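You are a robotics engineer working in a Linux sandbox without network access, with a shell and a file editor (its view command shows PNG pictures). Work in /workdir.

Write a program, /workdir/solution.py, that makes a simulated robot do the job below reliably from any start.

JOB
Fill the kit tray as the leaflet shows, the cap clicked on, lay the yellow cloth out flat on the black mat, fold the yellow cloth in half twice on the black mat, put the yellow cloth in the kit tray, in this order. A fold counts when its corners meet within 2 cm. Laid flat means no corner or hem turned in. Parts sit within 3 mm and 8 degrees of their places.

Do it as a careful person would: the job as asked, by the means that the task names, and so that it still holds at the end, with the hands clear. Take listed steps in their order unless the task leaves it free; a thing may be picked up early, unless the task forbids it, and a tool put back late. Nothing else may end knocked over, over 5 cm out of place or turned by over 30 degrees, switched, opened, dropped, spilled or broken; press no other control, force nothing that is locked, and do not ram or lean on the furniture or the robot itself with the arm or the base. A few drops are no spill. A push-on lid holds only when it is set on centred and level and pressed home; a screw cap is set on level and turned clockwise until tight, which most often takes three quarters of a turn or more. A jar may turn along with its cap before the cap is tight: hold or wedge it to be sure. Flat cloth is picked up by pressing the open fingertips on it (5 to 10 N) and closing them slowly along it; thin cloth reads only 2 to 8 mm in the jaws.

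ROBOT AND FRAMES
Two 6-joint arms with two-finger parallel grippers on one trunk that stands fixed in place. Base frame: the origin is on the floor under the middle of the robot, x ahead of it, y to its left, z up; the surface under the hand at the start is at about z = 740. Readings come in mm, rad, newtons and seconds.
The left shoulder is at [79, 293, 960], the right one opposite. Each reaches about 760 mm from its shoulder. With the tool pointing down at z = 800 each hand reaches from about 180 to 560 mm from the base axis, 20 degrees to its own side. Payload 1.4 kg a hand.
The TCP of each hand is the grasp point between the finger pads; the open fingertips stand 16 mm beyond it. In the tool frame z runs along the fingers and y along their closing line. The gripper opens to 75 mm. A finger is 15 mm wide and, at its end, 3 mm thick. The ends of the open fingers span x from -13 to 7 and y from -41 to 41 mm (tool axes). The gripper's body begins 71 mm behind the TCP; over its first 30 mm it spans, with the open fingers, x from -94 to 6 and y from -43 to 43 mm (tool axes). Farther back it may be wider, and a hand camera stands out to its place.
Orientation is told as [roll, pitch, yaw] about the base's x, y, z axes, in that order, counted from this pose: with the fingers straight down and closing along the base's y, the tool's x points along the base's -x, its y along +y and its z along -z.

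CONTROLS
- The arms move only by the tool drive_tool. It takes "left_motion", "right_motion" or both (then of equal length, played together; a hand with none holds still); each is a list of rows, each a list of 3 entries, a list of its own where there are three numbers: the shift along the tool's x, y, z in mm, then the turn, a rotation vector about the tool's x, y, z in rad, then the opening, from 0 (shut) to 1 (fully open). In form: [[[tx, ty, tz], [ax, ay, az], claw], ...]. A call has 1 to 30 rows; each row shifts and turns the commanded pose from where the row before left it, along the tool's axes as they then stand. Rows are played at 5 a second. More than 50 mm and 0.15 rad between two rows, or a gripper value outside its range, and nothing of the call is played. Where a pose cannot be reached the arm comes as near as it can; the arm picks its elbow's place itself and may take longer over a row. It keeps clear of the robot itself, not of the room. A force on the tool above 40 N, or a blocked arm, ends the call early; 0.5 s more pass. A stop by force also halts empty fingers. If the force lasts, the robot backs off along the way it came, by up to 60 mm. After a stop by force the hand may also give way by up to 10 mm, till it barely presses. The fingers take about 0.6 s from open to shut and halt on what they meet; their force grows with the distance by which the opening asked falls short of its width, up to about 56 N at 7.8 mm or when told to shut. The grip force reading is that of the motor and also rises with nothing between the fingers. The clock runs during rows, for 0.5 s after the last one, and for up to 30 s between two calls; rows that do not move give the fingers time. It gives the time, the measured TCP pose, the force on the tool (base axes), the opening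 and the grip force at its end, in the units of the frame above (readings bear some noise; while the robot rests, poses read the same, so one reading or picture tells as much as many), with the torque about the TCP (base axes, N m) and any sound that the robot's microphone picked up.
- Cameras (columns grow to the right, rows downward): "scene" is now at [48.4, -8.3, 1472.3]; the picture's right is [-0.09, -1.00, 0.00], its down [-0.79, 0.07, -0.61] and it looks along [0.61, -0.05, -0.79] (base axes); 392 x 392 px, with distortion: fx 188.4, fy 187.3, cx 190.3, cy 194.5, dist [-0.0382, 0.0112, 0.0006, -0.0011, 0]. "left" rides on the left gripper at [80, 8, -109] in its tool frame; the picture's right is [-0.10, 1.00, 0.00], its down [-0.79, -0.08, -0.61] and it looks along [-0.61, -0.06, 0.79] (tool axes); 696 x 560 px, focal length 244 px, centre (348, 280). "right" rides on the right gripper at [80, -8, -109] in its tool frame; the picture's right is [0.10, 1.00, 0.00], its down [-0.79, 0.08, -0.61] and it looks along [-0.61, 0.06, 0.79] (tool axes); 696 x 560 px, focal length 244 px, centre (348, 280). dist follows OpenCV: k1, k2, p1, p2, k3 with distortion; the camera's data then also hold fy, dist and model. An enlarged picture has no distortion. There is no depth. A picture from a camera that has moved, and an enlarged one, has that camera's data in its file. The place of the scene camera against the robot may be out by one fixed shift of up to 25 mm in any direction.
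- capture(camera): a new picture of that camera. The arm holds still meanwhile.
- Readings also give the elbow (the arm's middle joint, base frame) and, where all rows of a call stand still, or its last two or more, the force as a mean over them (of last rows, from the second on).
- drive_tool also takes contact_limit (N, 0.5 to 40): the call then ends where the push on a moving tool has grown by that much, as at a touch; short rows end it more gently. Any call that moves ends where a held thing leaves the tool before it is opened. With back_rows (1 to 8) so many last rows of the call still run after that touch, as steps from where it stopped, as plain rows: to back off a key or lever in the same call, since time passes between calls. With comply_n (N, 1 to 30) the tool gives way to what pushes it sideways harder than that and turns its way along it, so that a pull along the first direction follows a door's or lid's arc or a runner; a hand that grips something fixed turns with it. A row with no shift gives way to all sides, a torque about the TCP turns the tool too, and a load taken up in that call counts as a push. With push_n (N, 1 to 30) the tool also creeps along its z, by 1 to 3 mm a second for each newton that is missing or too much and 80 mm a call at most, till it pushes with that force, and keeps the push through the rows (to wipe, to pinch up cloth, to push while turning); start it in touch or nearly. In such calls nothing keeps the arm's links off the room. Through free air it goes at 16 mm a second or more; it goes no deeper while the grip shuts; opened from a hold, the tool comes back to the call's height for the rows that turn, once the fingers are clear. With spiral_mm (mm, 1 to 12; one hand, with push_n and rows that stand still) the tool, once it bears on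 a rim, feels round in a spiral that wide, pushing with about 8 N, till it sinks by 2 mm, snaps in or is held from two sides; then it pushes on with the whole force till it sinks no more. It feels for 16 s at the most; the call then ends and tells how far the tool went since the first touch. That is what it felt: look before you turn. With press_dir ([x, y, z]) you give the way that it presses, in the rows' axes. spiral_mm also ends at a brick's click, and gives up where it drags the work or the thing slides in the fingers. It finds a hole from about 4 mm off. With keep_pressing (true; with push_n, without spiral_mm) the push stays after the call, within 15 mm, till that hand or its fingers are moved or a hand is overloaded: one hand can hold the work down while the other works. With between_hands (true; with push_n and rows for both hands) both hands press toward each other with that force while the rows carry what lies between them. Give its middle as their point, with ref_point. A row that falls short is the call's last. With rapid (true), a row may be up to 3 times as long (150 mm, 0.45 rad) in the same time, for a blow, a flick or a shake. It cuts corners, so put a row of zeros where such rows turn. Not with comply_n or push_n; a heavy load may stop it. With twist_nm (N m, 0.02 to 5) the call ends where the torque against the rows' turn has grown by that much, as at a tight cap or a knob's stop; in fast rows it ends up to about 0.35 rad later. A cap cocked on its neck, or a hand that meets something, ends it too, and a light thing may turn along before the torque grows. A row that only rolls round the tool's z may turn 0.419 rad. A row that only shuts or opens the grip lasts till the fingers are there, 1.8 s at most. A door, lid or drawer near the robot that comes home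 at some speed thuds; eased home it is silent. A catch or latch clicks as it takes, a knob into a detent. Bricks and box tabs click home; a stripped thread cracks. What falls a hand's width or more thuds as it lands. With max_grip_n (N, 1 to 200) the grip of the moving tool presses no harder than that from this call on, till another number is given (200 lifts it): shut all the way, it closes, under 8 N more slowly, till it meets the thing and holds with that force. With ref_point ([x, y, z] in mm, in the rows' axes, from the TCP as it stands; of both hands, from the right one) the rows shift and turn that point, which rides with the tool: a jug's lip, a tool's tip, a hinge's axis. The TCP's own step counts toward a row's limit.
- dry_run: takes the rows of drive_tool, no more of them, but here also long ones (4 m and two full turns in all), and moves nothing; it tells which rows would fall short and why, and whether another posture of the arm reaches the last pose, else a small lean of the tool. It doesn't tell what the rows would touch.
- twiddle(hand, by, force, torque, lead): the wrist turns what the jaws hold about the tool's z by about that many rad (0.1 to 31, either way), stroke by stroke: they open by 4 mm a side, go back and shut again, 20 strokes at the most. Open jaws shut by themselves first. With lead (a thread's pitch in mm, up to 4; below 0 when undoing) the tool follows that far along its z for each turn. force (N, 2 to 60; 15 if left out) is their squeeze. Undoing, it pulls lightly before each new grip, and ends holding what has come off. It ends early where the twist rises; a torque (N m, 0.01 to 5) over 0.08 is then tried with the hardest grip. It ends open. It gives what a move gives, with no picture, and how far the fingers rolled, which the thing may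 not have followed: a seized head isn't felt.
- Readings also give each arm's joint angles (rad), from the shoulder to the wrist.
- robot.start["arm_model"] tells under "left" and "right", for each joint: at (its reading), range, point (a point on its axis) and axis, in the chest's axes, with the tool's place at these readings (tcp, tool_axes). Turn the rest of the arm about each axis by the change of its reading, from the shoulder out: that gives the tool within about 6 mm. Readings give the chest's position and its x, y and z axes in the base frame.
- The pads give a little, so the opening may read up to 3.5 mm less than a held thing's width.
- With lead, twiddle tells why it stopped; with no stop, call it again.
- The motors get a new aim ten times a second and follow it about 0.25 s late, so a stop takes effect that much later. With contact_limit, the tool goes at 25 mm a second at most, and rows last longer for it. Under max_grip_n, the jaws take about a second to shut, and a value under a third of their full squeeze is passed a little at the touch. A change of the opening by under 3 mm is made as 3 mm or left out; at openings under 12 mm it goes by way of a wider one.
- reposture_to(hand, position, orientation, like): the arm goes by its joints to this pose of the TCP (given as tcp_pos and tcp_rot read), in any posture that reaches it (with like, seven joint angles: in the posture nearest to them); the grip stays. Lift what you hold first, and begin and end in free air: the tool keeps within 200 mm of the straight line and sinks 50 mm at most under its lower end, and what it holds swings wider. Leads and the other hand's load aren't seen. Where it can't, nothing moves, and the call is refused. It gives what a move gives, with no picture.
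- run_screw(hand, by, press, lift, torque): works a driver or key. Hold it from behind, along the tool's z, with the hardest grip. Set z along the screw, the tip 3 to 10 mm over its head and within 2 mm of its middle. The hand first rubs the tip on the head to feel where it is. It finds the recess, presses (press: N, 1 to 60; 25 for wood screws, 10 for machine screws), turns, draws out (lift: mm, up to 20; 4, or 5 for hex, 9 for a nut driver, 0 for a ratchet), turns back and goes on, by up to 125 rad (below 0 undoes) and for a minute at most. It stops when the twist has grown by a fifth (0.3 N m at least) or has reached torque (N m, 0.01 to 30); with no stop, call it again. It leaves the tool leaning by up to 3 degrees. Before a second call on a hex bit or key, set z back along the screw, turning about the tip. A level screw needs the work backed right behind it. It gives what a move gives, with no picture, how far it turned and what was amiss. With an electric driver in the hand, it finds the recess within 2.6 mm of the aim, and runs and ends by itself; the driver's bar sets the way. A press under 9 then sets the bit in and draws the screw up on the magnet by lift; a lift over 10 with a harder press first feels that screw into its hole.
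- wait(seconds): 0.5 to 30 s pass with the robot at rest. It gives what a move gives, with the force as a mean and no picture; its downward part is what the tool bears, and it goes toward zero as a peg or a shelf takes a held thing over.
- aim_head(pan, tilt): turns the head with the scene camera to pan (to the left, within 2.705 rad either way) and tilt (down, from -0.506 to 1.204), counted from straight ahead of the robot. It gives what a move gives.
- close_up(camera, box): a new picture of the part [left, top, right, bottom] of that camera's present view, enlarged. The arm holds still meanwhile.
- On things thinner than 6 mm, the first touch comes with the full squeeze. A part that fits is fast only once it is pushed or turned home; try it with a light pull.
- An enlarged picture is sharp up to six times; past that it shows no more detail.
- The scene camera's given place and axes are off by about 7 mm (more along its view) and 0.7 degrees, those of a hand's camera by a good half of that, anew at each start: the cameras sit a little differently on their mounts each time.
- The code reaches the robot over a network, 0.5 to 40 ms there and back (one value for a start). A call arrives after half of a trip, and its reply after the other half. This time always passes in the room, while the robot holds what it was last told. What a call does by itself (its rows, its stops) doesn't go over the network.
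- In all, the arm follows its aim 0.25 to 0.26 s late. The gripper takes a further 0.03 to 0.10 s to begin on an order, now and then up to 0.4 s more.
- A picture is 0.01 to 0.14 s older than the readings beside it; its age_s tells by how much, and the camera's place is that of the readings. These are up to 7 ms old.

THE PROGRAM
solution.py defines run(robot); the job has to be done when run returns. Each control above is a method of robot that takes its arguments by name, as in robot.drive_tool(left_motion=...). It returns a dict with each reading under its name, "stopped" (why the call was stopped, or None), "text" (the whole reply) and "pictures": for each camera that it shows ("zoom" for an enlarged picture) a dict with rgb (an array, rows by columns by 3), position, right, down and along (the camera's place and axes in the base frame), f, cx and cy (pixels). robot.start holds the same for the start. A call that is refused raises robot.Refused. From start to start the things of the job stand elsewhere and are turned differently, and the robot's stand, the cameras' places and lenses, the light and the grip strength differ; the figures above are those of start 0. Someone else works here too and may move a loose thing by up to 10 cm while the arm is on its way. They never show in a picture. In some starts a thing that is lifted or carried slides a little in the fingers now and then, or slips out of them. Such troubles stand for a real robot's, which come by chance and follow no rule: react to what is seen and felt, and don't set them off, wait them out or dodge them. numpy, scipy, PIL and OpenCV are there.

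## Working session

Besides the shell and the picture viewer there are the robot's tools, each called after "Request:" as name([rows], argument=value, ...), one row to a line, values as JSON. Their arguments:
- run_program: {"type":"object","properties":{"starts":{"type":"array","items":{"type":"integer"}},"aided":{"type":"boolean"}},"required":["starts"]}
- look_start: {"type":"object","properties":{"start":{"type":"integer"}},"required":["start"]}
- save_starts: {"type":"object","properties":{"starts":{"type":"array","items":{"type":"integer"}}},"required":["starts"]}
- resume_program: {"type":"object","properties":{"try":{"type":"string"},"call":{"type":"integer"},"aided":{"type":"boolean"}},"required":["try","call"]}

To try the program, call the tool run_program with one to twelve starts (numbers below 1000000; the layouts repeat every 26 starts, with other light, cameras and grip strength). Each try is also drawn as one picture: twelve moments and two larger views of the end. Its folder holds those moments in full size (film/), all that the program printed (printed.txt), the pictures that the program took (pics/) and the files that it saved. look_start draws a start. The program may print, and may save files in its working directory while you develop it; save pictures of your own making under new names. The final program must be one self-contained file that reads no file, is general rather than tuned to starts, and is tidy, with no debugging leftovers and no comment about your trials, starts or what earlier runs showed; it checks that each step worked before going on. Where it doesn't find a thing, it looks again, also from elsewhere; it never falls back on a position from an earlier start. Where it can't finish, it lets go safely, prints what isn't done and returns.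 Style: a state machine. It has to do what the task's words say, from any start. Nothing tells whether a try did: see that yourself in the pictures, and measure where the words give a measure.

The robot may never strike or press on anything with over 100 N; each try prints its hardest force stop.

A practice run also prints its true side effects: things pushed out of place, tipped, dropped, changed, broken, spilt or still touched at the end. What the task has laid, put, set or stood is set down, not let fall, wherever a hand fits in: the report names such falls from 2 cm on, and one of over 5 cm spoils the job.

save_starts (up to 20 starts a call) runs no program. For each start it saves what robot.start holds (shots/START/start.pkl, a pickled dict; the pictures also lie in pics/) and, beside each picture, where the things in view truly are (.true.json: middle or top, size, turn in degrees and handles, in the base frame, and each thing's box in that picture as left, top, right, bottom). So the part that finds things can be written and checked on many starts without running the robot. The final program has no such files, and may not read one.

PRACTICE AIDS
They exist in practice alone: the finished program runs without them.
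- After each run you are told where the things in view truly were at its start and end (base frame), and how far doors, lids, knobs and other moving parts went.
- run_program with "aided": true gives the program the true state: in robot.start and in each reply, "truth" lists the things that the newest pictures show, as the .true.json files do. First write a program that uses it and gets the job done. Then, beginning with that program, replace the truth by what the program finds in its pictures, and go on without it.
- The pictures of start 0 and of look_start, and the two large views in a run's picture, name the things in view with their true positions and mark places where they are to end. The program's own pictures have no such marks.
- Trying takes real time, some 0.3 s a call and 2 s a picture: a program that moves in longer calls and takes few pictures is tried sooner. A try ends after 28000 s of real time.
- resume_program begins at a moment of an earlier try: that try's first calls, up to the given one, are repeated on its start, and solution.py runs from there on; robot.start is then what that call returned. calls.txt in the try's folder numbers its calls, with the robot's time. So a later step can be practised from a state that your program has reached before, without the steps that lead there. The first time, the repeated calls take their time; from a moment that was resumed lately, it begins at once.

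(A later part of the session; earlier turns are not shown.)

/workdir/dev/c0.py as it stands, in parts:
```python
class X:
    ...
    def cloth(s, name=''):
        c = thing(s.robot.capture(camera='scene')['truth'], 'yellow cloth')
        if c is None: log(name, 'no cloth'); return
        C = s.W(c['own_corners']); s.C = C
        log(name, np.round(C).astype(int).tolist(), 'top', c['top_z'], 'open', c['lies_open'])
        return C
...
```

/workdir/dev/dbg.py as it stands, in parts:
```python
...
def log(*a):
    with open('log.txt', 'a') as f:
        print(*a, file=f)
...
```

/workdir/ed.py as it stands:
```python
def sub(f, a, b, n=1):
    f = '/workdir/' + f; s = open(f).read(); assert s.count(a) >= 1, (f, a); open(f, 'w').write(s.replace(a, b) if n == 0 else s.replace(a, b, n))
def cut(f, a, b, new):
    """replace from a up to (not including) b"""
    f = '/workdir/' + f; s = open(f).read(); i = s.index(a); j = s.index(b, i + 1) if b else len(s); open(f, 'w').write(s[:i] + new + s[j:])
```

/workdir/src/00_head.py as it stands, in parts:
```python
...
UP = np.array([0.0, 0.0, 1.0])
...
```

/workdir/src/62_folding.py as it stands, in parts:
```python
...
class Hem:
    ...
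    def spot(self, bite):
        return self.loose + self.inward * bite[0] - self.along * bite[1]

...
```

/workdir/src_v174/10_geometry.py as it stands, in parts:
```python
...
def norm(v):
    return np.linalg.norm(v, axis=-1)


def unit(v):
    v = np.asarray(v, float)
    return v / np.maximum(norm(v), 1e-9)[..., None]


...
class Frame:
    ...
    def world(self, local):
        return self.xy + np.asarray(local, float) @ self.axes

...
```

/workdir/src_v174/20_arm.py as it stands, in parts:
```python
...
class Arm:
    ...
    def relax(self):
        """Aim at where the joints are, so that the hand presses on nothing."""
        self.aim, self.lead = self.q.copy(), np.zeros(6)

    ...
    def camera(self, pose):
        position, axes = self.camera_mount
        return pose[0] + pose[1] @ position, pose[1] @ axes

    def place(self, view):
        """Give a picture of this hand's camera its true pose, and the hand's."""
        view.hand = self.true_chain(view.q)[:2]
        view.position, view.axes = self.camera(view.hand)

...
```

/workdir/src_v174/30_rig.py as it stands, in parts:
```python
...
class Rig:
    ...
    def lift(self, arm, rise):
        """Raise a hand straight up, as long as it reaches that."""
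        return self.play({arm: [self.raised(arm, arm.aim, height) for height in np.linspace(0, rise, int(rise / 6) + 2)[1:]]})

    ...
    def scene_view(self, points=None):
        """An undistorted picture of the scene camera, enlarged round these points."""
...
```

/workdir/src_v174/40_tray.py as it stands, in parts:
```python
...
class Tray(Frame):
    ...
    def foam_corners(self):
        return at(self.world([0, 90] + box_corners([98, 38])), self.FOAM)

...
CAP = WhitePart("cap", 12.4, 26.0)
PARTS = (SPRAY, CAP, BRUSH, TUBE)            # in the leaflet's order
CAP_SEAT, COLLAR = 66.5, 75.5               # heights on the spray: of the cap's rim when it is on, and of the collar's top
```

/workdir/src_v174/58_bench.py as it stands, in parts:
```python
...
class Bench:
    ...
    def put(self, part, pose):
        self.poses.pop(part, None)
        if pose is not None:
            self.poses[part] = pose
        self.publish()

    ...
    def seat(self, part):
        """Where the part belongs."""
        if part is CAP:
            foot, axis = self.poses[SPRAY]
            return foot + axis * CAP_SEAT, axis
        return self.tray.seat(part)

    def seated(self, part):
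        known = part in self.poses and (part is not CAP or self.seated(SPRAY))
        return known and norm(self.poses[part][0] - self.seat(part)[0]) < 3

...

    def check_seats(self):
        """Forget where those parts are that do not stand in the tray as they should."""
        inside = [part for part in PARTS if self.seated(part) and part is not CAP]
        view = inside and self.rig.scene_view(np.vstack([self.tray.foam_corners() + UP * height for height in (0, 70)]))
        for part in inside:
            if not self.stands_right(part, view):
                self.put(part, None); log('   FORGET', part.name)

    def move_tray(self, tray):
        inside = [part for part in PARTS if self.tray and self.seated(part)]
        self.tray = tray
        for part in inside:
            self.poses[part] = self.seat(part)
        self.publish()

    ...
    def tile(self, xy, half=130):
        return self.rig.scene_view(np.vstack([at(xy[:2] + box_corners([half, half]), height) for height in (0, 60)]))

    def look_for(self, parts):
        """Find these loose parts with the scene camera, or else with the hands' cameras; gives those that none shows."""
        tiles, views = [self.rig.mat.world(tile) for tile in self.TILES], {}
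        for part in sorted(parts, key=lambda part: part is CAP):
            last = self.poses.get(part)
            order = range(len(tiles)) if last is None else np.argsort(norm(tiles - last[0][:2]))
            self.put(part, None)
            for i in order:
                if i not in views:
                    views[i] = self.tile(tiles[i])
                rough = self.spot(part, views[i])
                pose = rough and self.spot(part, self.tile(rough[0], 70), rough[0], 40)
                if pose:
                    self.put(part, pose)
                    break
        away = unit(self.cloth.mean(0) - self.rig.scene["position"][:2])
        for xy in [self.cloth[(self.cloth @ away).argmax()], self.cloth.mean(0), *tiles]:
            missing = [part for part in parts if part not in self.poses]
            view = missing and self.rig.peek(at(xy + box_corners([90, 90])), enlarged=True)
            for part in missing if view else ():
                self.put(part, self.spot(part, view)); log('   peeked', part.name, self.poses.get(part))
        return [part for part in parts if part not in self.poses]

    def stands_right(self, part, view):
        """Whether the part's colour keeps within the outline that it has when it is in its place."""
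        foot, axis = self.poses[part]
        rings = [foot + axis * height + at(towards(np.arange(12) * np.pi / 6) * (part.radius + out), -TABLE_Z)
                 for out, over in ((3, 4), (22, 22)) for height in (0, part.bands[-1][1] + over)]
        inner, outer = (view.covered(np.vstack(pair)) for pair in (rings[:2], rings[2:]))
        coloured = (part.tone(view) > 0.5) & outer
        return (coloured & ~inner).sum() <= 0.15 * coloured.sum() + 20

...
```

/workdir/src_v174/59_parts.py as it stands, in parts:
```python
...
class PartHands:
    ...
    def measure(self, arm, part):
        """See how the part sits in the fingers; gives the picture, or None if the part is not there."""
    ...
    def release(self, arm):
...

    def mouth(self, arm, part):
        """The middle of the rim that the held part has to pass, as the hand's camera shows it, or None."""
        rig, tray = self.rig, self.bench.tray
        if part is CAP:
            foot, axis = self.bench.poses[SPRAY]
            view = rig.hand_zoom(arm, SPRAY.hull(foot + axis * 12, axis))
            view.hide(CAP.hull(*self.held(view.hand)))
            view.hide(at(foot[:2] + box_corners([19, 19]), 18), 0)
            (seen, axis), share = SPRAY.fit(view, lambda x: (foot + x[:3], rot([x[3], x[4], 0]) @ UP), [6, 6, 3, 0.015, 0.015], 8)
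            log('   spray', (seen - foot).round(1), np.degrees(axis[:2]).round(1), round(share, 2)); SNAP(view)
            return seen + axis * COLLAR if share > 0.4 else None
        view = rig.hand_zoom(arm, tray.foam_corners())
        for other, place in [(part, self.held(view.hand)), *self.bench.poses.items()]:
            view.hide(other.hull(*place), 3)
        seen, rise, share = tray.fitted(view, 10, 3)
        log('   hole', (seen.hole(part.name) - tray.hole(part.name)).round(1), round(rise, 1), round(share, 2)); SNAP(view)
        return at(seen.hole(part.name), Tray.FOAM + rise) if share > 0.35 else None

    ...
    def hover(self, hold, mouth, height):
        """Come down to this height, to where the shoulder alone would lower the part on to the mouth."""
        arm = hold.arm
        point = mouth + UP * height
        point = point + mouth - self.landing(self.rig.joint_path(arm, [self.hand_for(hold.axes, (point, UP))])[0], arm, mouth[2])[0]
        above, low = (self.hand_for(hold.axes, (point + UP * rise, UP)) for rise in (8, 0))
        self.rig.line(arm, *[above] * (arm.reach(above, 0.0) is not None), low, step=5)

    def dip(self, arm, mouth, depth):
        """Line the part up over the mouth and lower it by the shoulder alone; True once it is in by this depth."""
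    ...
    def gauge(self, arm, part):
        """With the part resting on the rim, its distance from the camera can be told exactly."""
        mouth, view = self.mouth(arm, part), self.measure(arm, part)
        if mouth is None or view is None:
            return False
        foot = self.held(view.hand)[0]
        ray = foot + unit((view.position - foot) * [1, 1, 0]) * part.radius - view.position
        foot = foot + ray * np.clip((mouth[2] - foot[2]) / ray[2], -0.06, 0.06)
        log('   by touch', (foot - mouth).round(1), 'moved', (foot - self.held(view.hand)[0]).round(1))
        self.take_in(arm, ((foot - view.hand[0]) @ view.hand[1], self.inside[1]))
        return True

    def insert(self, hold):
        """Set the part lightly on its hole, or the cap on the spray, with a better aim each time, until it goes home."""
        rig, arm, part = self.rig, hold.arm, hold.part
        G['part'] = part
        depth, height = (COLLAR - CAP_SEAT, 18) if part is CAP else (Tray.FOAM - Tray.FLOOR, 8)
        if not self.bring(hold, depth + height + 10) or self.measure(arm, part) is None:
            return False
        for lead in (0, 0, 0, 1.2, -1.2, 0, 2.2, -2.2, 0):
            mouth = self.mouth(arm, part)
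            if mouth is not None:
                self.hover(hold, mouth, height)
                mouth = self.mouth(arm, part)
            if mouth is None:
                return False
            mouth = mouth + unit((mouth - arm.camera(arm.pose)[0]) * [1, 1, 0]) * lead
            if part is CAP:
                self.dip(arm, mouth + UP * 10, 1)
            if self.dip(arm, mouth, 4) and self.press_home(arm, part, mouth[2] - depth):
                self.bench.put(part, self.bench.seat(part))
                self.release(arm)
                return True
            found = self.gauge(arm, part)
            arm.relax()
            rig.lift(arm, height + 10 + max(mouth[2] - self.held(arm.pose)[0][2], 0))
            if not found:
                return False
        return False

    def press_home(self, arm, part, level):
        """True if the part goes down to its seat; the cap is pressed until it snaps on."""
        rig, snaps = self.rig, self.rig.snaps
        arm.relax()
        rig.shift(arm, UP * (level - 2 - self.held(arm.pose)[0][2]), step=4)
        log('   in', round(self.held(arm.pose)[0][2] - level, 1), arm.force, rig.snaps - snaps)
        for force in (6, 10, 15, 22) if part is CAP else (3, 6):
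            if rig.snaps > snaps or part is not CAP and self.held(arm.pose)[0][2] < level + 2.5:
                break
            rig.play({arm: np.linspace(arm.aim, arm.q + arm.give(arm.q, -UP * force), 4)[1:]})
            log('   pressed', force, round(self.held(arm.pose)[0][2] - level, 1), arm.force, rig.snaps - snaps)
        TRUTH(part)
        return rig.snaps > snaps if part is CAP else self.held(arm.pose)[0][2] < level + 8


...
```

```bash
cd /workdir && cp -r src src_v175pre && python3 - <<'EOF'
from ed import *
# 1. seats
cut('src/58_bench.py', '    def check_seats(self):', '    def move_tray(self, tray):', '''    def check_seats(self):
        """If a part does not show in its place as it should, see whether it stands on the bench instead."""
        inside = [part for part in PARTS if self.seated(part) and part is not CAP]
        view = inside and self.rig.scene_view(np.vstack([self.tray.foam_corners() + UP * height for height in (0, 70)]))
        for part in inside:
            if not self.stands_right(part, view):
                self.put(part, self.search(part, {}) or self.seat(part)); log('   DOUBT', part.name, self.seated(part))

''')
cut('src/58_bench.py', '    def look_for(self, parts):', '        away = unit(self.cloth.mean(0)', '''    def search(self, part, views):
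        """The pose of a loose part as the scene camera shows it, or None; views keeps the pictures for the next search."""
        tiles, last = self.rig.mat.world(self.TILES), self.poses.get(part)
        for i in range(len(tiles)) if last is None else np.argsort(norm(tiles - last[0][:2])):
            if i not in views:
                views[i] = self.tile(tiles[i])
            rough = self.spot(part, views[i])
            pose = rough and self.spot(part, self.tile(rough[0], 70), rough[0], 40)
            if pose:
                return pose
        return None

    def look_for(self, parts):
        """Find these loose parts with the scene camera, or else with the hands' cameras; gives those that none shows."""
        views = {}
        for part in sorted(parts, key=lambda part: part is CAP):
            self.put(part, self.search(part, views))
''')
sub('src/58_bench.py', 'self.cloth.mean(0), *tiles]:', 'self.cloth.mean(0), *self.rig.mat.world(self.TILES)]:')
sub('src/58_bench.py', '''        """Whether the part's colour keeps within the outline that it has when it is in its place."""''', '''        """Whether the part's colour shows, and keeps within the outline that it has when it is in its place."""''')
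sub('src/58_bench.py', '''        return (coloured & ~inner).sum() <= 0.15 * coloured.sum() + 20''', '''        log('   stands', part.name, coloured.sum(), inner.sum(), (coloured & ~inner).sum())
        return coloured.sum() > 0.04 * inner.sum() and (coloured & ~inner).sum() <= 0.15 * coloured.sum() + 20''')
# 2. insert
sub('src/59_parts.py', '''    def mouth(self, arm, part):
        """The middle of the rim that the held part has to pass, as the hand's camera shows it, or None."""''', '''    def mouth(self, arm, part, known=None):
        """The middle of the rim that the held part has to pass, as the hand's camera shows it or else as it is known."""''')
sub('src/59_parts.py', 'return seen + axis * COLLAR if share > 0.4 else None', 'return seen + axis * COLLAR if share > 0.4 else known')
sub('src/59_parts.py', 'Tray.FOAM + rise) if share > 0.35 else None', 'Tray.FOAM + rise) if share > 0.35 else known')
sub('src/59_parts.py', '''        """With the part resting on the rim, its distance from the camera can be told exactly."""
        mouth, view = self.mouth(arm, part), self.measure(arm, part)
        if mouth is None or view is None:
            return False
''', '''        """With the part resting on the rim, its distance from the camera can be told exactly; False if it is lost."""
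        mouth, view = self.mouth(arm, part), self.measure(arm, part)
        if mouth is None or view is None:
            return arm.gap > 2 * part.radius - 6
''')
cut('src/59_parts.py', '        for lead in (0, 0, 0, 1.2', '    def press_home', '''        mouth = None
        for lead in (0, 0, 0, 1.2, -1.2, 0, 2.2, -2.2, 0):
            mouth = self.mouth(arm, part, mouth)
            if mouth is None:
                return False
            self.hover(hold, mouth, height)
            mouth = self.mouth(arm, part, mouth)
            aim = mouth + unit((mouth - arm.camera(arm.pose)[0]) * [1, 1, 0]) * lead
            if part is CAP:
                self.dip(arm, aim + UP * 10, 1)
            if self.dip(arm, aim, 4) and self.press_home(arm, part, mouth[2] - depth):
                self.bench.put(part, self.bench.seat(part))
                self.release(arm)
                return True
            held = self.gauge(arm, part)
            arm.relax()
            rig.lift(arm, height + 10 + max(mouth[2] - self.held(arm.pose)[0][2], 0))
            if not held:
                return False
        return False

''')
EOF
grep -n "class Frame" -A22 src/10_geometry.py; cat src/62_folding.py; grep -n "spray\|hole\|dipped\|lined\| in \|pressed\|touch\|TROUBLE" runs/174_start143/log.txt | head -40 | cut -c1-170
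```

```text
70:class Frame:
71-    """A place and a heading on the table."""
72-
73-    def __init__(self, xy, yaw):
74-        self.xy, self.yaw = np.array(xy, float), float(yaw)
75-        self.axes = np.array([towards(yaw), left_of(towards(yaw))])
76-
77-    def world(self, local):
78-        return self.xy + np.asarray(local, float) @ self.axes
79-
80-    def local(self, xy):
81-        return (np.asarray(xy, float)[..., :2] - self.xy) @ self.axes.T
82-
83-
84-def polygon_samples(corners, count, margin=0.03):
85-    """Points along the sides of a counter-clockwise polygon, with their outward normals."""
86-    share = np.linspace(margin, 1 - margin, count)[:, None]
87-    sides = list(zip(corners, np.roll(corners, -1, 0)))
88-    points = np.vstack([a + (b - a) * share for a, b in sides])
89-    normals = np.repeat([-left_of(unit(b - a)) for a, b in sides], count, 0)
90-    return points, normals
91-
92-


# ---------------------------------------------------------------- folding the cloth and putting it away

JAW_GAP = 28.0
PIN_GAP = 46.0
CREASE_GAP = 56.0
STRIP_HALF = np.array([63.0, 125.0])
PAD_HALF = np.array([63.0, 63.0])
STRIP_BITE = np.array([22.0, 28.0])         # the lower fingertip's aim: in from the hem, back from its loose corners
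PAD_BITE = np.array([31.0, 24.0])
RIDGE = 22.0                                # how far a pinched crease lies inside the jaws


def jaw_axes(way, tilt, sense):
    """Axes of a hand whose fingers lean towards the heading way, one finger above the other."""
    return hand_axes(way + sense * np.pi / 2, tilt, way)


def jaw_tcp(xy, height, axes, gap=JAW_GAP):
    """The TCP that puts the tip of the lower finger at this place."""
    return tcp_for(at(xy, height), axes) + axes[..., 1] * np.sign(axes[..., 2:, 1]) * (gap / 2 + 3)


def jaw_tip(arm):
    position, axes = arm.pose
    return position - jaw_tcp([0, 0], -TABLE_Z, axes, arm.gap)


class Hem:
    """An open edge of folded cloth, between two of its corners: the end of the fold and the loose corners.

    A finger that is under the fold can run along the hem and so get under all layers at the corners."""

    def __init__(self, corners, folded, loose):
        self.folded, self.loose, self.opposite = corners[folded], corners[loose], corners[(2 * loose - folded) % 4]
        self.inward = unit(corners[(2 * folded - loose) % 4] - self.folded + self.opposite - self.loose)
        self.sense = np.sign(cross2(self.inward, self.loose - self.folded))
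        self.along = left_of(self.inward) * self.sense
        self.door = self.folded + self.inward * 22

    def pad(self):
        """The place of the pad that comes of turning this hem of a strip over, and the ends of the pad's hem at that fold."""
        return Frame(self.opposite - (self.along + self.inward) * PAD_HALF[0], heading(self.along)), (0, 3)[::int(self.sense)]

    def spot(self, bite):
        return self.loose + self.inward * bite[0] - self.along * bite[1]

    def way(self, angle):
        """The heading that is turned by this angle from along the hem towards the cloth."""
        return heading(self.along) - self.sense * angle


class Slip:
    """How one hand gets to grip a hem near its loose corners while the other pins the cloth down."""

    def __init__(self, arm, hem, spot, entry, grip, cost):
        self.arm, self.hem, self.spot, self.entry, self.grip, self.cost = arm, hem, spot, entry, grip, cost
        self.pin = self.poses = self.exit = None

    def axes(self, shares):
        """The hand's axes when its angle and its tilt have gone these shares of the way from the entry to the grip."""
        angle, tilt = self.entry + (self.grip - self.entry) * shares
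        return jaw_axes(self.hem.way(angle), tilt, self.hem.sense)

    def doorstep(self, depth):
        return self.hem.door + towards(self.hem.way(self.entry[0])) * depth

    def turned(self, turn, tilt, twist):
        """The hand's axes when the gripped corners have been turned over, like a page, by this angle."""
        way = self.hem.way(self.grip[0])
        bend = (np.pi / 2 - tilt) * np.cos(turn)
        return (rot_z(twist) @ rot(np.r_[left_of(self.hem.inward), 0] * turn) @ rot(np.r_[left_of(towards(way)), 0] * bend)
                @ jaw_axes(way, np.pi / 2, self.hem.sense))


class FoldHands(SpreadHands):
    """Grips the loose corners of folded cloth between the flats of the fingers, which leaves no crease."""

    SHORT, ALONG, ARC = 10.0, 1.0, 92.0
    LAYING = ((185, 136), (172, 122), (102, 98), (42, 40), (0, 20))      # run and height; the hems meet the mat at a flat angle

    def cheapest(self, arm, axes, cost, stations, **options):
        """The index of the cheapest axes that allow the lower fingertip at each (xy, height, gap), or None."""
        good = np.all([self.rig.allows(arm, jaw_tcp(xy, height, axes, gap), axes, 0.13, 8, skim=14, **options)
                       for xy, height, gap in stations], 0) & (cost < np.inf)
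        return np.flatnonzero(good)[cost[good].argmin()] if good.any() else None

    def slip_plans(self, arm, hem, bite, depths):
        """Ways for a hand to grip a hem near its loose corners, starting with its fingertip at these depths in the door."""
        angle, tilt = grid(np.arange(0.5, 1.01, 0.1), [0.9, 1.0, 1.1])
        cost = 3 * (angle - 0.7) ** 2 + 2 * (1.1 - tilt)
        spot = hem.spot(bite)
        i = self.cheapest(arm, jaw_axes(hem.way(angle), tilt, hem.sense), cost,
                          [(hem.door + towards(hem.way(angle)) * depth, height, JAW_GAP) for depth in depths for height in (0, 45)])
        if i is None:
            return
        entry, entry_cost = np.array([angle[i], tilt[i]]), cost[i]
        angle, tilt = grid(np.arange(0.6, 1.11, 0.1), [0.7, 0.8, 0.9])
        cost = entry_cost + 2 * (angle - 0.8) ** 2 + (0.9 - tilt)
        while (i := self.cheapest(arm, jaw_axes(hem.way(angle), tilt, hem.sense), cost,
                                  [(spot, 0, JAW_GAP), (spot, 5, 3), (spot, 50, 3)])) is not None:
            plan = Slip(arm, hem, spot, entry, np.array([angle[i], tilt[i]]), cost[i])
            if self.cheapest(arm, plan.axes([1, 0])[None], np.zeros(1), [(spot, 0, JAW_GAP)]) is not None:
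                yield plan
            cost = np.where(angle < angle[i], cost, np.inf)

    def plan_page(self, plan):
        """Add the poses that turn the gripped end over, like a page, on to the other end; True if there are any."""
        hem, start = plan.hem, plan.spot
        end = hem.opposite + hem.along * (self.ALONG - STRIP_BITE[1]) - hem.inward * (STRIP_BITE[0] + self.SHORT)
        tilt, twist = grid(np.arange(0.4, 0.91, 0.1), np.arange(-3, 4) * 0.1)
        cost = 0.6 * np.abs(0.8 - tilt) + 8 * twist ** 2
        way = hem.way(-plan.grip[0]) + twist
        out = end + hem.inward * 22 - towards(way) * 8
        i = self.cheapest(plan.arm, jaw_axes(way, tilt, -hem.sense), cost,
                          [(end + hem.inward * 10, 10, 3), (end, 45, 3), (out, 10, 25), (out, 40, 25)])
        if i is None:
            return False
        plan.poses, plan.exit, plan.cost = [], np.r_[out[i] - end, 3], plan.cost + cost[i]
        for turn in np.linspace(0, np.pi, 11)[1:]:
            share = (1 - np.cos(turn)) / 2
            axes = plan.turned(turn, plan.grip[1] if turn < np.pi / 2 else tilt[i], twist[i] * share)
            tip = at(start + (end - start) * share, 14 + self.ARC * np.sin(turn))
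            plan.poses.append((tip - axes @ [-3.0, 0.0, TIP], axes))
        return self.rig.allows(plan.arm, *map(np.array, zip(*plan.poses)), 0.1, 8, skim=14).all()

    def plan_delivery(self, plan, pad, bed):
        """Add the poses that lay the gripped pad in the bed, its far corner first; True if there are any."""
        quarter, skew, twist, tilt = grid(np.arange(4), np.arange(-3, 4) * 0.1, np.arange(-2, 3) * 0.15, np.arange(0.3, 0.91, 0.15))
        cost = 3 * skew ** 2 + 3 * twist ** 2 + 0.5 * np.abs(tilt - 0.65)
        turn = bed.yaw + quarter * np.pi / 2 + skew - pad.yaw
        ahead = towards(heading(pad.xy - plan.spot) + turn)
        end = bed.xy - ahead * (norm(pad.xy - plan.spot) - 2)
        way = plan.hem.way(plan.grip[0]) + turn + twist
        axes = jaw_axes(way, tilt, plan.hem.sense)
        path = [(end + ahead * forward, height, 3) for forward, height in ((75, 185), (75, 135), (35, 55), (0, 16))]
        i = self.cheapest(plan.arm, axes, cost, path + [(end, 16, 20), (end - towards(way) * 20, 45, 20)], ignore=("bed",))
        if i is None:
            return False
        plan.poses = [(jaw_tcp(xy[i], height, axes[i], 3), axes[i]) for xy, height, _ in path]
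        plan.exit, plan.cost = np.r_[-towards(way[i]) * 26, 20], plan.cost + cost[i]
        return True

    def plan_pin(self, plan):
        """Find where and how the other hand can press the cloth down with both fingertips, near the fold; True if it can."""
        rig, hem, arm, other = self.rig, plan.hem, plan.arm, self.rig.other(plan.arm)
        stations = [(plan.doorstep(-20), 50, 0), (plan.doorstep(14), 0, 0), (plan.spot, 0, 1)]
        stations += [(hem.door + (plan.spot - hem.door) * share, 0, [1, 0]) for share in (0.4, 0.7, 1)]
        passing = [arm.balls(jaw_tcp(xy, height, plan.axes(shares)), plan.axes(shares), JAW_GAP) for xy, height, shares in stations]
        passing = np.vstack([centres for centres, _ in passing]), np.hstack([radii for _, radii in passing])
        swing, tilt, depth, opening = grid(np.arange(-6, 7) * 0.3, np.arange(0, 0.91, 0.15), [70, 80, 90, 100], [PIN_GAP, 0])
        yaw = heading(hem.door - other.base) + swing
        axes = hand_axes(yaw, tilt)
        reach = axes[:, :2, 1] * (np.sign(axes[:, :2, 1] @ hem.along) * opening / 2)[:, None]
        spots = hem.folded + hem.inward * depth[:, None] + hem.along * 16 + reach
        cost = (depth - 70) / 60 + 0.5 * (opening == 0) + 0.1 * tilt + 0.02 * swing ** 2
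        good = np.abs(depth + 2 * reach @ hem.inward - 88) < 25
        for height in (0, 62):
            good[good] = rig.allows(other, tcp_for(at(spots[good], height), axes[good]), axes[good], skim=8)
        if good.any():
            cost[good] += crowding(ball_gap(other.balls(tcp_for(at(spots[good]), axes[good]), axes[good], PIN_GAP), passing) + APART - 12)
        i = np.where(good, cost, np.inf).argmin()
        plan.pin, plan.cost = (spots[i], axes[i], opening[i]), plan.cost + cost[i] / 2
        return good[i] and cost[i] < np.inf

    def best_pinned(self, plans):
        return next((plan for plan in sorted(plans, key=lambda plan: plan.cost)[:4] if self.plan_pin(plan)), None)

    def plan_quartering(self, arm, strip, side):
        """A hand's cheapest second fold for a strip whose loose edges lie to this side of its frame's x, or None."""
        hem = Hem(strip.world(box_corners(STRIP_HALF)), *((1, 0) if arm is self.rig.left else (2, 3))[::side])
        return self.best_pinned(filter(self.plan_page, self.slip_plans(arm, hem, STRIP_BITE, (14,))))

    def plan_packing(self, pad, corners, ends, bed):
        """The cheapest way to grip the pad by the hem with these ends and lay it in the bed, or None."""
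        plans = [next(self.slip_plans(arm, Hem(corners, *ends), PAD_BITE, (-20, 14)), None) for arm in self.rig.arms]
        return self.best_pinned([plan for plan in plans if plan and self.plan_delivery(plan, pad, bed)])

    def best_place(self, frame, half, turns, worth, pace):
        """Of the places on the mat for a cloth of this half size, the best as (cost, place, plan), or None.

        worth(place, limit) gives (cost, plan) or None; a shift by pace from frame counts as a cost of 1."""
        mat, places, best = self.rig.mat, [], (3.0, None)
        for x, y, turn in zip(*grid(np.arange(-80, 81, 20), np.arange(-105, 106, 21), turns)):
            place = Frame(mat.world([x, y]), frame.yaw + turn)
            if (np.abs(mat.local(place.world(box_corners(half)))) < MAT_HALF - 16).all():
                places.append(((norm(place.xy - frame.xy) + 100 * abs(turn)) / pace, place))
        for effort, place in sorted(places, key=lambda place: place[0]):
            if effort > best[0] - 0.1:
                break
            found = worth(place, best[0] - effort)
            if found is not None and effort + found[0] < best[0]:
                best = (effort + found[0], place, found[1])
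        return best[1] and best

    def plan_shove(self, pad, ends, bed):
        """The place and the shove that bring the pad to where it can be gripped well, or None."""
        def worth(place, limit):
            plan = self.plan_packing(place, place.world(box_corners(PAD_HALF)), ends, bed)
            if plan is None or 2 * plan.cost > limit:
                return None
            turn = wrap(place.yaw - pad.yaw)
            track = np.linspace(pad.xy, place.xy, int(max(abs(turn) / 0.09, norm(place.xy - pad.xy) / 12)) + 2)
            shoves = [(shove[0], {arm: track}, shove[1]) for arm in self.rig.arms if (shove := self.shove_plan({arm: track}, turn))]
            return (2 * plan.cost, min(shoves, key=lambda shove: shove[0])[1:]) if shoves else None

        return self.best_place(pad, PAD_HALF, np.arange(-12, 13) * 0.25, worth, 400.0)

    def plan_halving(self, corners, bed):
        """How two hands pinch the flat cloth on its middle line and lay it down doubled, or None.

        Gives the spots, the postures, the turn, the paths and the plan for the second fold."""
        left, right = self.rig.arms
        middles, options = (corners + np.roll(corners, -1, 0)) / 2, []
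        for i, side, folder in itertools.product(range(4), (1, -1), self.rig.arms):
            line = unit(middles[i] - middles[i - 2])
            spots = {left: middles[i] - line * 18, right: middles[i - 2] + line * 18}
            frame, span = Frame(corners.mean(0), heading(line) - np.pi / 2), norm(spots[left] - spots[right]) / 2 - 1
            pinch = self.plan(spots, dict.fromkeys(spots, left_of(line)), senses={folder: -folder.side})
            if pinch is None:
                continue

            def worth(place, limit):
                fold = self.plan_quartering(folder, place, side)
                if fold is None or fold.cost > limit:
                    return None
                paths = {arm: [at(place.world([side * (back + RIDGE - STRIP_HALF[0]), arm.side * span]), height)
                               for back, height in self.LAYING] for arm in spots}
                turn = place.yaw - frame.yaw
                return fold.cost + self.carry_cost(paths, turn, trail=fold.hem.along), (spots, pinch[1], turn, paths, fold)

            self.adopt(pinch[1])
            found = self.best_place(frame, STRIP_HALF, np.arange(-6, 7) * 0.2, worth, 600.0)
            if found is not None:
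                options.append((pinch[0] + found[0], found[2]))
        best = (np.inf, None)
        for cost, plan in sorted(options, key=lambda option: option[0]):
            if cost + 0.3 < best[0]:
                packing = self.plan_shove(*plan[-1].hem.pad(), bed) or (4.0,)
                best = min(best, (cost + packing[0] / 2, plan), key=lambda option: option[0])
        return best[1]

    def flaps(self, arm, inward):
        """How far the pinched cloth reaches to the left and to the right of a line that runs inward from the fingers."""
        view, steps = self.rig.hand_view(arm), np.arange(70, 135, 0.5)
        points = self.touch(arm) + inward * np.arange(0, 31, 5)[:, None, None] + left_of(inward) * np.outer([1, -1], steps)[:, None, :, None]
        pixels = view.project(at(points, 2))
        reaches = steps[0] + 0.5 * (sample(yellowness(view.rgb), pixels) > 0.6).sum(-1)
        seen = view.sees(pixels).all(-1); SNAP2(view, 'flaps_' + arm.name, pixels)
        return np.array([np.median(side[good]) for side, good in zip(reaches, seen)]) if seen.any(1).all() else None

    def halve(self, spots, ways, turn, paths, fold):
        """Make the first fold, and leave one finger under its end; False if the cloth was not caught."""
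        rig, arm = self.rig, fold.arm
        self.approach(spots, ways, CREASE_GAP)
        if not self.pinch(spots, CREASE_GAP):
            self.spread({hand: self.axes[hand][:2, 1] for hand in spots}, 20)
            return False
        for hand in spots: inward = unit(spots[rig.other(hand)] - spots[hand]); log('   flaps', hand.name, self.flaps(hand, inward), 'gap', hand.gap, 'lead', -np.sign(left_of(inward) @ rot_z(-turn)[:2, :2] @ fold.hem.along)); FLAPS(hand, inward)
        self.carry({hand: [self.tip(hand) + UP * 130, path[0]] for hand, path in paths.items()}, turn)
        HUNG(fold)
        self.carry({hand: path[1:] for hand, path in paths.items()}, trail=fold.hem.along)
        rig.settle(*spots)
        log('   lean', [(hand.name, (hand.goal[1][:2, 2] @ fold.hem.along).round(2), (hand.goal[1][:2, 2] @ fold.hem.inward).round(2)) for hand in spots]); REL('laid', fold)
        if not self.holds(*spots):
            return False
        tip, axes = jaw_tip(arm), arm.goal[1]
        gaps = np.linspace(3, JAW_GAP, 6)
        rig.play({arm: rig.joint_path(arm, [(jaw_tcp(tip, tip[2] - TABLE_Z, axes, gap), axes) for gap in gaps])}, {arm: gaps / FULL_GAP})
        self.holding.discard(arm)
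        self.follow({arm: [(jaw_tcp(fold.doorstep(26), 6, fold.axes(0)), fold.axes(0))]}, step=12); REL('swivel', fold)
        self.withdraw(rig.other(arm))
        return True

    def skim(self, arm, stations, rows):
        """Take the lower fingertip through (xy, height, axes), a few at a time, holding it to its line.

        A fingertip that touches the mat digs in, so it is raised a little whenever it does."""
        lead, first, raised = np.zeros(3), 0, 0.0
        while first < len(stations):
            part = stations[first:first + rows]
            path = self.rig.joint_path(arm, [(jaw_tcp(xy, height + raised, axes) + lead, axes) for xy, height, axes in part])
            if self.rig.play({arm: path}, contact_limit=16):
                lead = lead + np.clip(0.6 * (at(part[-1][0], part[-1][1] + raised) - jaw_tip(arm)), -1.5, 1.5)
                first, raised = first + rows, raised + 0.7 * (arm.force[2] > 8)
            else:
                raised += 1.0
                self.rig.shift(arm, UP * 2)
            if raised > 4:
                raise Trouble("a finger stuck on the mat")

    def pin(self, plan):
        other, (spot, axes, opening) = self.rig.other(plan.arm), plan.pin
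        log('   pin', ((spot - plan.hem.folded) @ np.c_[plan.hem.inward, plan.hem.along]).round(), (axes[:2, 1] @ np.c_[plan.hem.inward, plan.hem.along]).round(1), opening)
        self.approach({other: spot}, {other: (0, axes)}, opening)
        self.hover({other: spot}, 25)
        self.rig.settle(other, within=3)
        self.hover({other: spot}, 4, step=7)
        self.slide({other: (spot, spot)}, 8, rows=2)

    def feel_floor(self, arm, xy, axes):
        """Touch the mat with the lower fingertip; gives the height at which that seems to be."""
        touch = self.rig.joint_path(arm, [(jaw_tcp(xy, 0, axes), axes)])[0]
        self.rig.play({arm: [(arm.aim + touch) / 2, touch] + [touch + arm.give(touch, -UP * 5)] * 2})
        return jaw_tip(arm)[2] - TABLE_Z

    def enter(self, plan):
        """Slip the lower finger under the fold from outside; gives the floor's height."""
        rig, arm, axes = self.rig, plan.arm, plan.axes(0)
        outside, inside = plan.doorstep(-20), plan.doorstep(14)
        above, near = rig.joint_path(arm, [(jaw_tcp(outside, height, axes), axes) for height in (50, 12)])
        rig.swing({arm: above}, claws={arm: JAW_GAP / FULL_GAP})
        rig.play({arm: [(above + near) / 2, near]})
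        rig.settle(arm)
        floor = self.feel_floor(arm, outside, axes)
        heights = floor + 2.2 + np.array([2.5, 2, 1, 0.5, 0, 0, 0, 0, 0, 0.5, 1, 1])
        self.skim(arm, [(xy, height, axes) for xy, height in zip(np.linspace(outside, inside, 12), heights)], 2)
        return floor

    def slip(self, plan, floor, thickness):
        """Run the lower finger along the hem and grip; True if the jaws hold all layers, which are at least this thick."""
        rig, arm, hem, other = self.rig, plan.arm, plan.hem, self.rig.other(plan.arm)
        inside = jaw_tip(arm)[:2]
        drift = hem.inward * ((plan.spot - inside) @ hem.inward)
        self.skim(arm, [(inside + (plan.spot - inside - drift) * share + drift * min(3 * share, 1), floor + 3.5,
                         plan.axes([min(3 * share, 1), 0])) for share in np.linspace(0, 1, 13)[1:]], 4)
        shares = np.minimum(np.arange(8) / 5, 1)
        turns, gaps = [plan.axes([1, share]) for share in shares], JAW_GAP + (3 - JAW_GAP) * shares
        shutting = rig.joint_path(arm, [(jaw_tcp(plan.spot, floor + 4, axes, gap), axes) for axes, gap in zip(turns, gaps)])
        rig.play({arm: shutting}, {arm: (gaps - 3) / FULL_GAP})
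        self.adopt({arm: (0, turns[-1])})
        self.holding.add(arm)
        log('   slip gap', arm.gap, arm.name, 'cost', round(plan.cost, 2), plan.entry.round(1), plan.grip.round(1), 'floor', round(floor, 1)); REL('slip', plan)
        if not (held := arm.gap >= thickness):
            self.slip_out(arm, np.r_[-towards(hem.way(plan.grip[0])) * 26, 5])
        self.hover({other: plan.pin[0]}, 6)
        for _ in range(2):
            rig.edge_away(other)
        rig.park(other)
        return held

    def slip_out(self, arm, way):
        """Open the jaws and draw the lower finger this way out from under the cloth."""
        position, axes = arm.goal
        position = position + axes[:, 1] * np.sign(axes[2, 1]) * 8
        self.follow({arm: [(position, axes)]}, claws={arm: 20 / FULL_GAP}, step=4)
        self.holding.discard(arm)
        self.follow({arm: [(position + way, axes)]}, step=8)
        self.rig.play({arm: np.linspace(arm.aim, self.rig.raised(arm, arm.aim, 45), 6)[1:]})

    def far_offset(self, hem):
        """How far the corners at the strip's other end lie from where they usually do, as the scene camera shows it."""
        view = self.rig.scene_view(at(hem.opposite + box_corners([60, 60])))
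        offset, steps = np.zeros(2), np.arange(-25, 25, 0.5)
        for way, aside, usual in ((hem.inward, hem.along, 2.0), (hem.along, hem.inward, 8.0)):
            pixels = view.project(at(hem.opposite - aside * np.arange(12, 33, 4)[:, None, None] + way * steps[:, None], 3))
            reaches = (steps[0] + 0.5 * (sample(yellowness(view.rgb), pixels) > 0.6).sum(-1))[view.sees(pixels).all(-1)]
            if len(reaches) > 2:
                offset += way * np.clip(np.median(reaches) - usual, -12, 12)
        log('   far', (offset @ np.c_[hem.inward, hem.along]).round(1)); SNAP2(view, 'far', pixels[None])
        return offset

    def quarter(self, plan):
        """With a finger under the strip's end, make the second fold; False if the jaws did not get both layers."""
        self.pin(plan); REL('pinned', plan); MARK('pinned', plan=plan)
        if not self.slip(plan, self.feel_floor(plan.arm, plan.doorstep(26), plan.axes(0)), 1.9):
            return False
        offsets = np.linspace(np.zeros(3), np.r_[self.far_offset(plan.hem), 0], len(plan.poses))
        poses = [(position + offset, axes) for (position, axes), offset in zip(plan.poses, offsets)]
        reachable = self.rig.allows(plan.arm, *map(np.array, zip(*poses)), 0.03, 4, skim=14).all()
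        MARK('slip', plan=plan); self.follow({plan.arm: poses if reachable else plan.poses})
        self.rig.settle(plan.arm); REL('down', plan)
        self.slip_out(plan.arm, plan.exit); REL('out', plan)
        return True

    def deliver(self, plan):
        """Grip the pad and lay it in the bed; False if the jaws did not get all layers."""
        rig, arm = self.rig, plan.arm
        MARK('pad', plan=plan); self.pin(plan)
        if not self.slip(plan, self.enter(plan), 3.9):
            return False
        rig.shift(arm, UP * 45)
        rig.swing({arm: rig.joint_path(arm, plan.poses[:1])[0]}); CLOTH('   over')
        self.follow({arm: plan.poses[1:]}, step=12)
        rig.settle(arm); CLOTH('   down')
        self.slip_out(arm, plan.exit)
        return True
5:spray set_down right tilt 0.3 [ 388. -356.  740.]
6:   sight spray [1.1 2.1 0.2]
8:   in hand [-1.   0.4  0.6] [-0.1 -1.   0. ] [np.float64(0.75), np.float64(0.76)]
15:   in hand [-2.2  0.3  2.8] [-0.   0.3  0. ] [np.float64(0.93), np.float64(0.27)]
22:   in hand [ 2.5  0.1 -1.8] [-0.  -1.6  0. ] [np.float64(1.0), np.float64(0.94)]
30:spray insert right tilt 0.5 [ 607. -112.  744.]
31:   sight spray [ 4.2 -1.6 -0.1]
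33:   in hand [-0.7  0.2  1. ] [ 0.  -0.5 -0. ] [np.float64(0.78), np.float64(0.78)]
34:   hole [2.3 1.6] 2.0 0.62
35:   hole [3.7 1.8] 3.9 0.62
36:   lined up 15 [-2.5 -0.5] height -1.4
37:   dipped 2.0 [-4.  -1.2 -6.4] [ 1.3  0.  -0.3]
38:   in 18.3 [-4.1 -1.1  4.5] 0
39:   pressed 3 18.1 [-3.5 -0.5  3.5] 0
40:   pressed 6 16.2 [-9.4 -3.4  5.2] 0
41:   hole [ 2.  -1.6] 1.5 0.62
42:   in hand [ 1.2 -0.  -2.4] [-0.   0.2  0. ] [np.float64(0.79), np.float64(0.69)]
43:   by touch [-1.7 -1.8  0. ] moved [-3.2 -2.4  4. ]
44:   hole [12.8 10.1] -4.1 0.11
45:TROUBLE the spray did not get to its place
46:   in hand [-1.3  0.1  2.7] [ 0.   1.1 -0. ] [np.float64(0.77), np.float64(0.6)]
73:TROUBLE the brush is not in view
100:TROUBLE the brush is not in view
113:TROUBLE the brush is not in view
126:TROUBLE the brush is not in view
139:TROUBLE the brush is not in view
152:TROUBLE the brush is not in view
165:TROUBLE the brush is not in view
178:TROUBLE the brush is not in view
191:TROUBLE the brush is not in view
204:TROUBLE the brush is not in view
217:TROUBLE the brush is not in view
230:TROUBLE the brush is not in view
243:TROUBLE the brush is not in view
```

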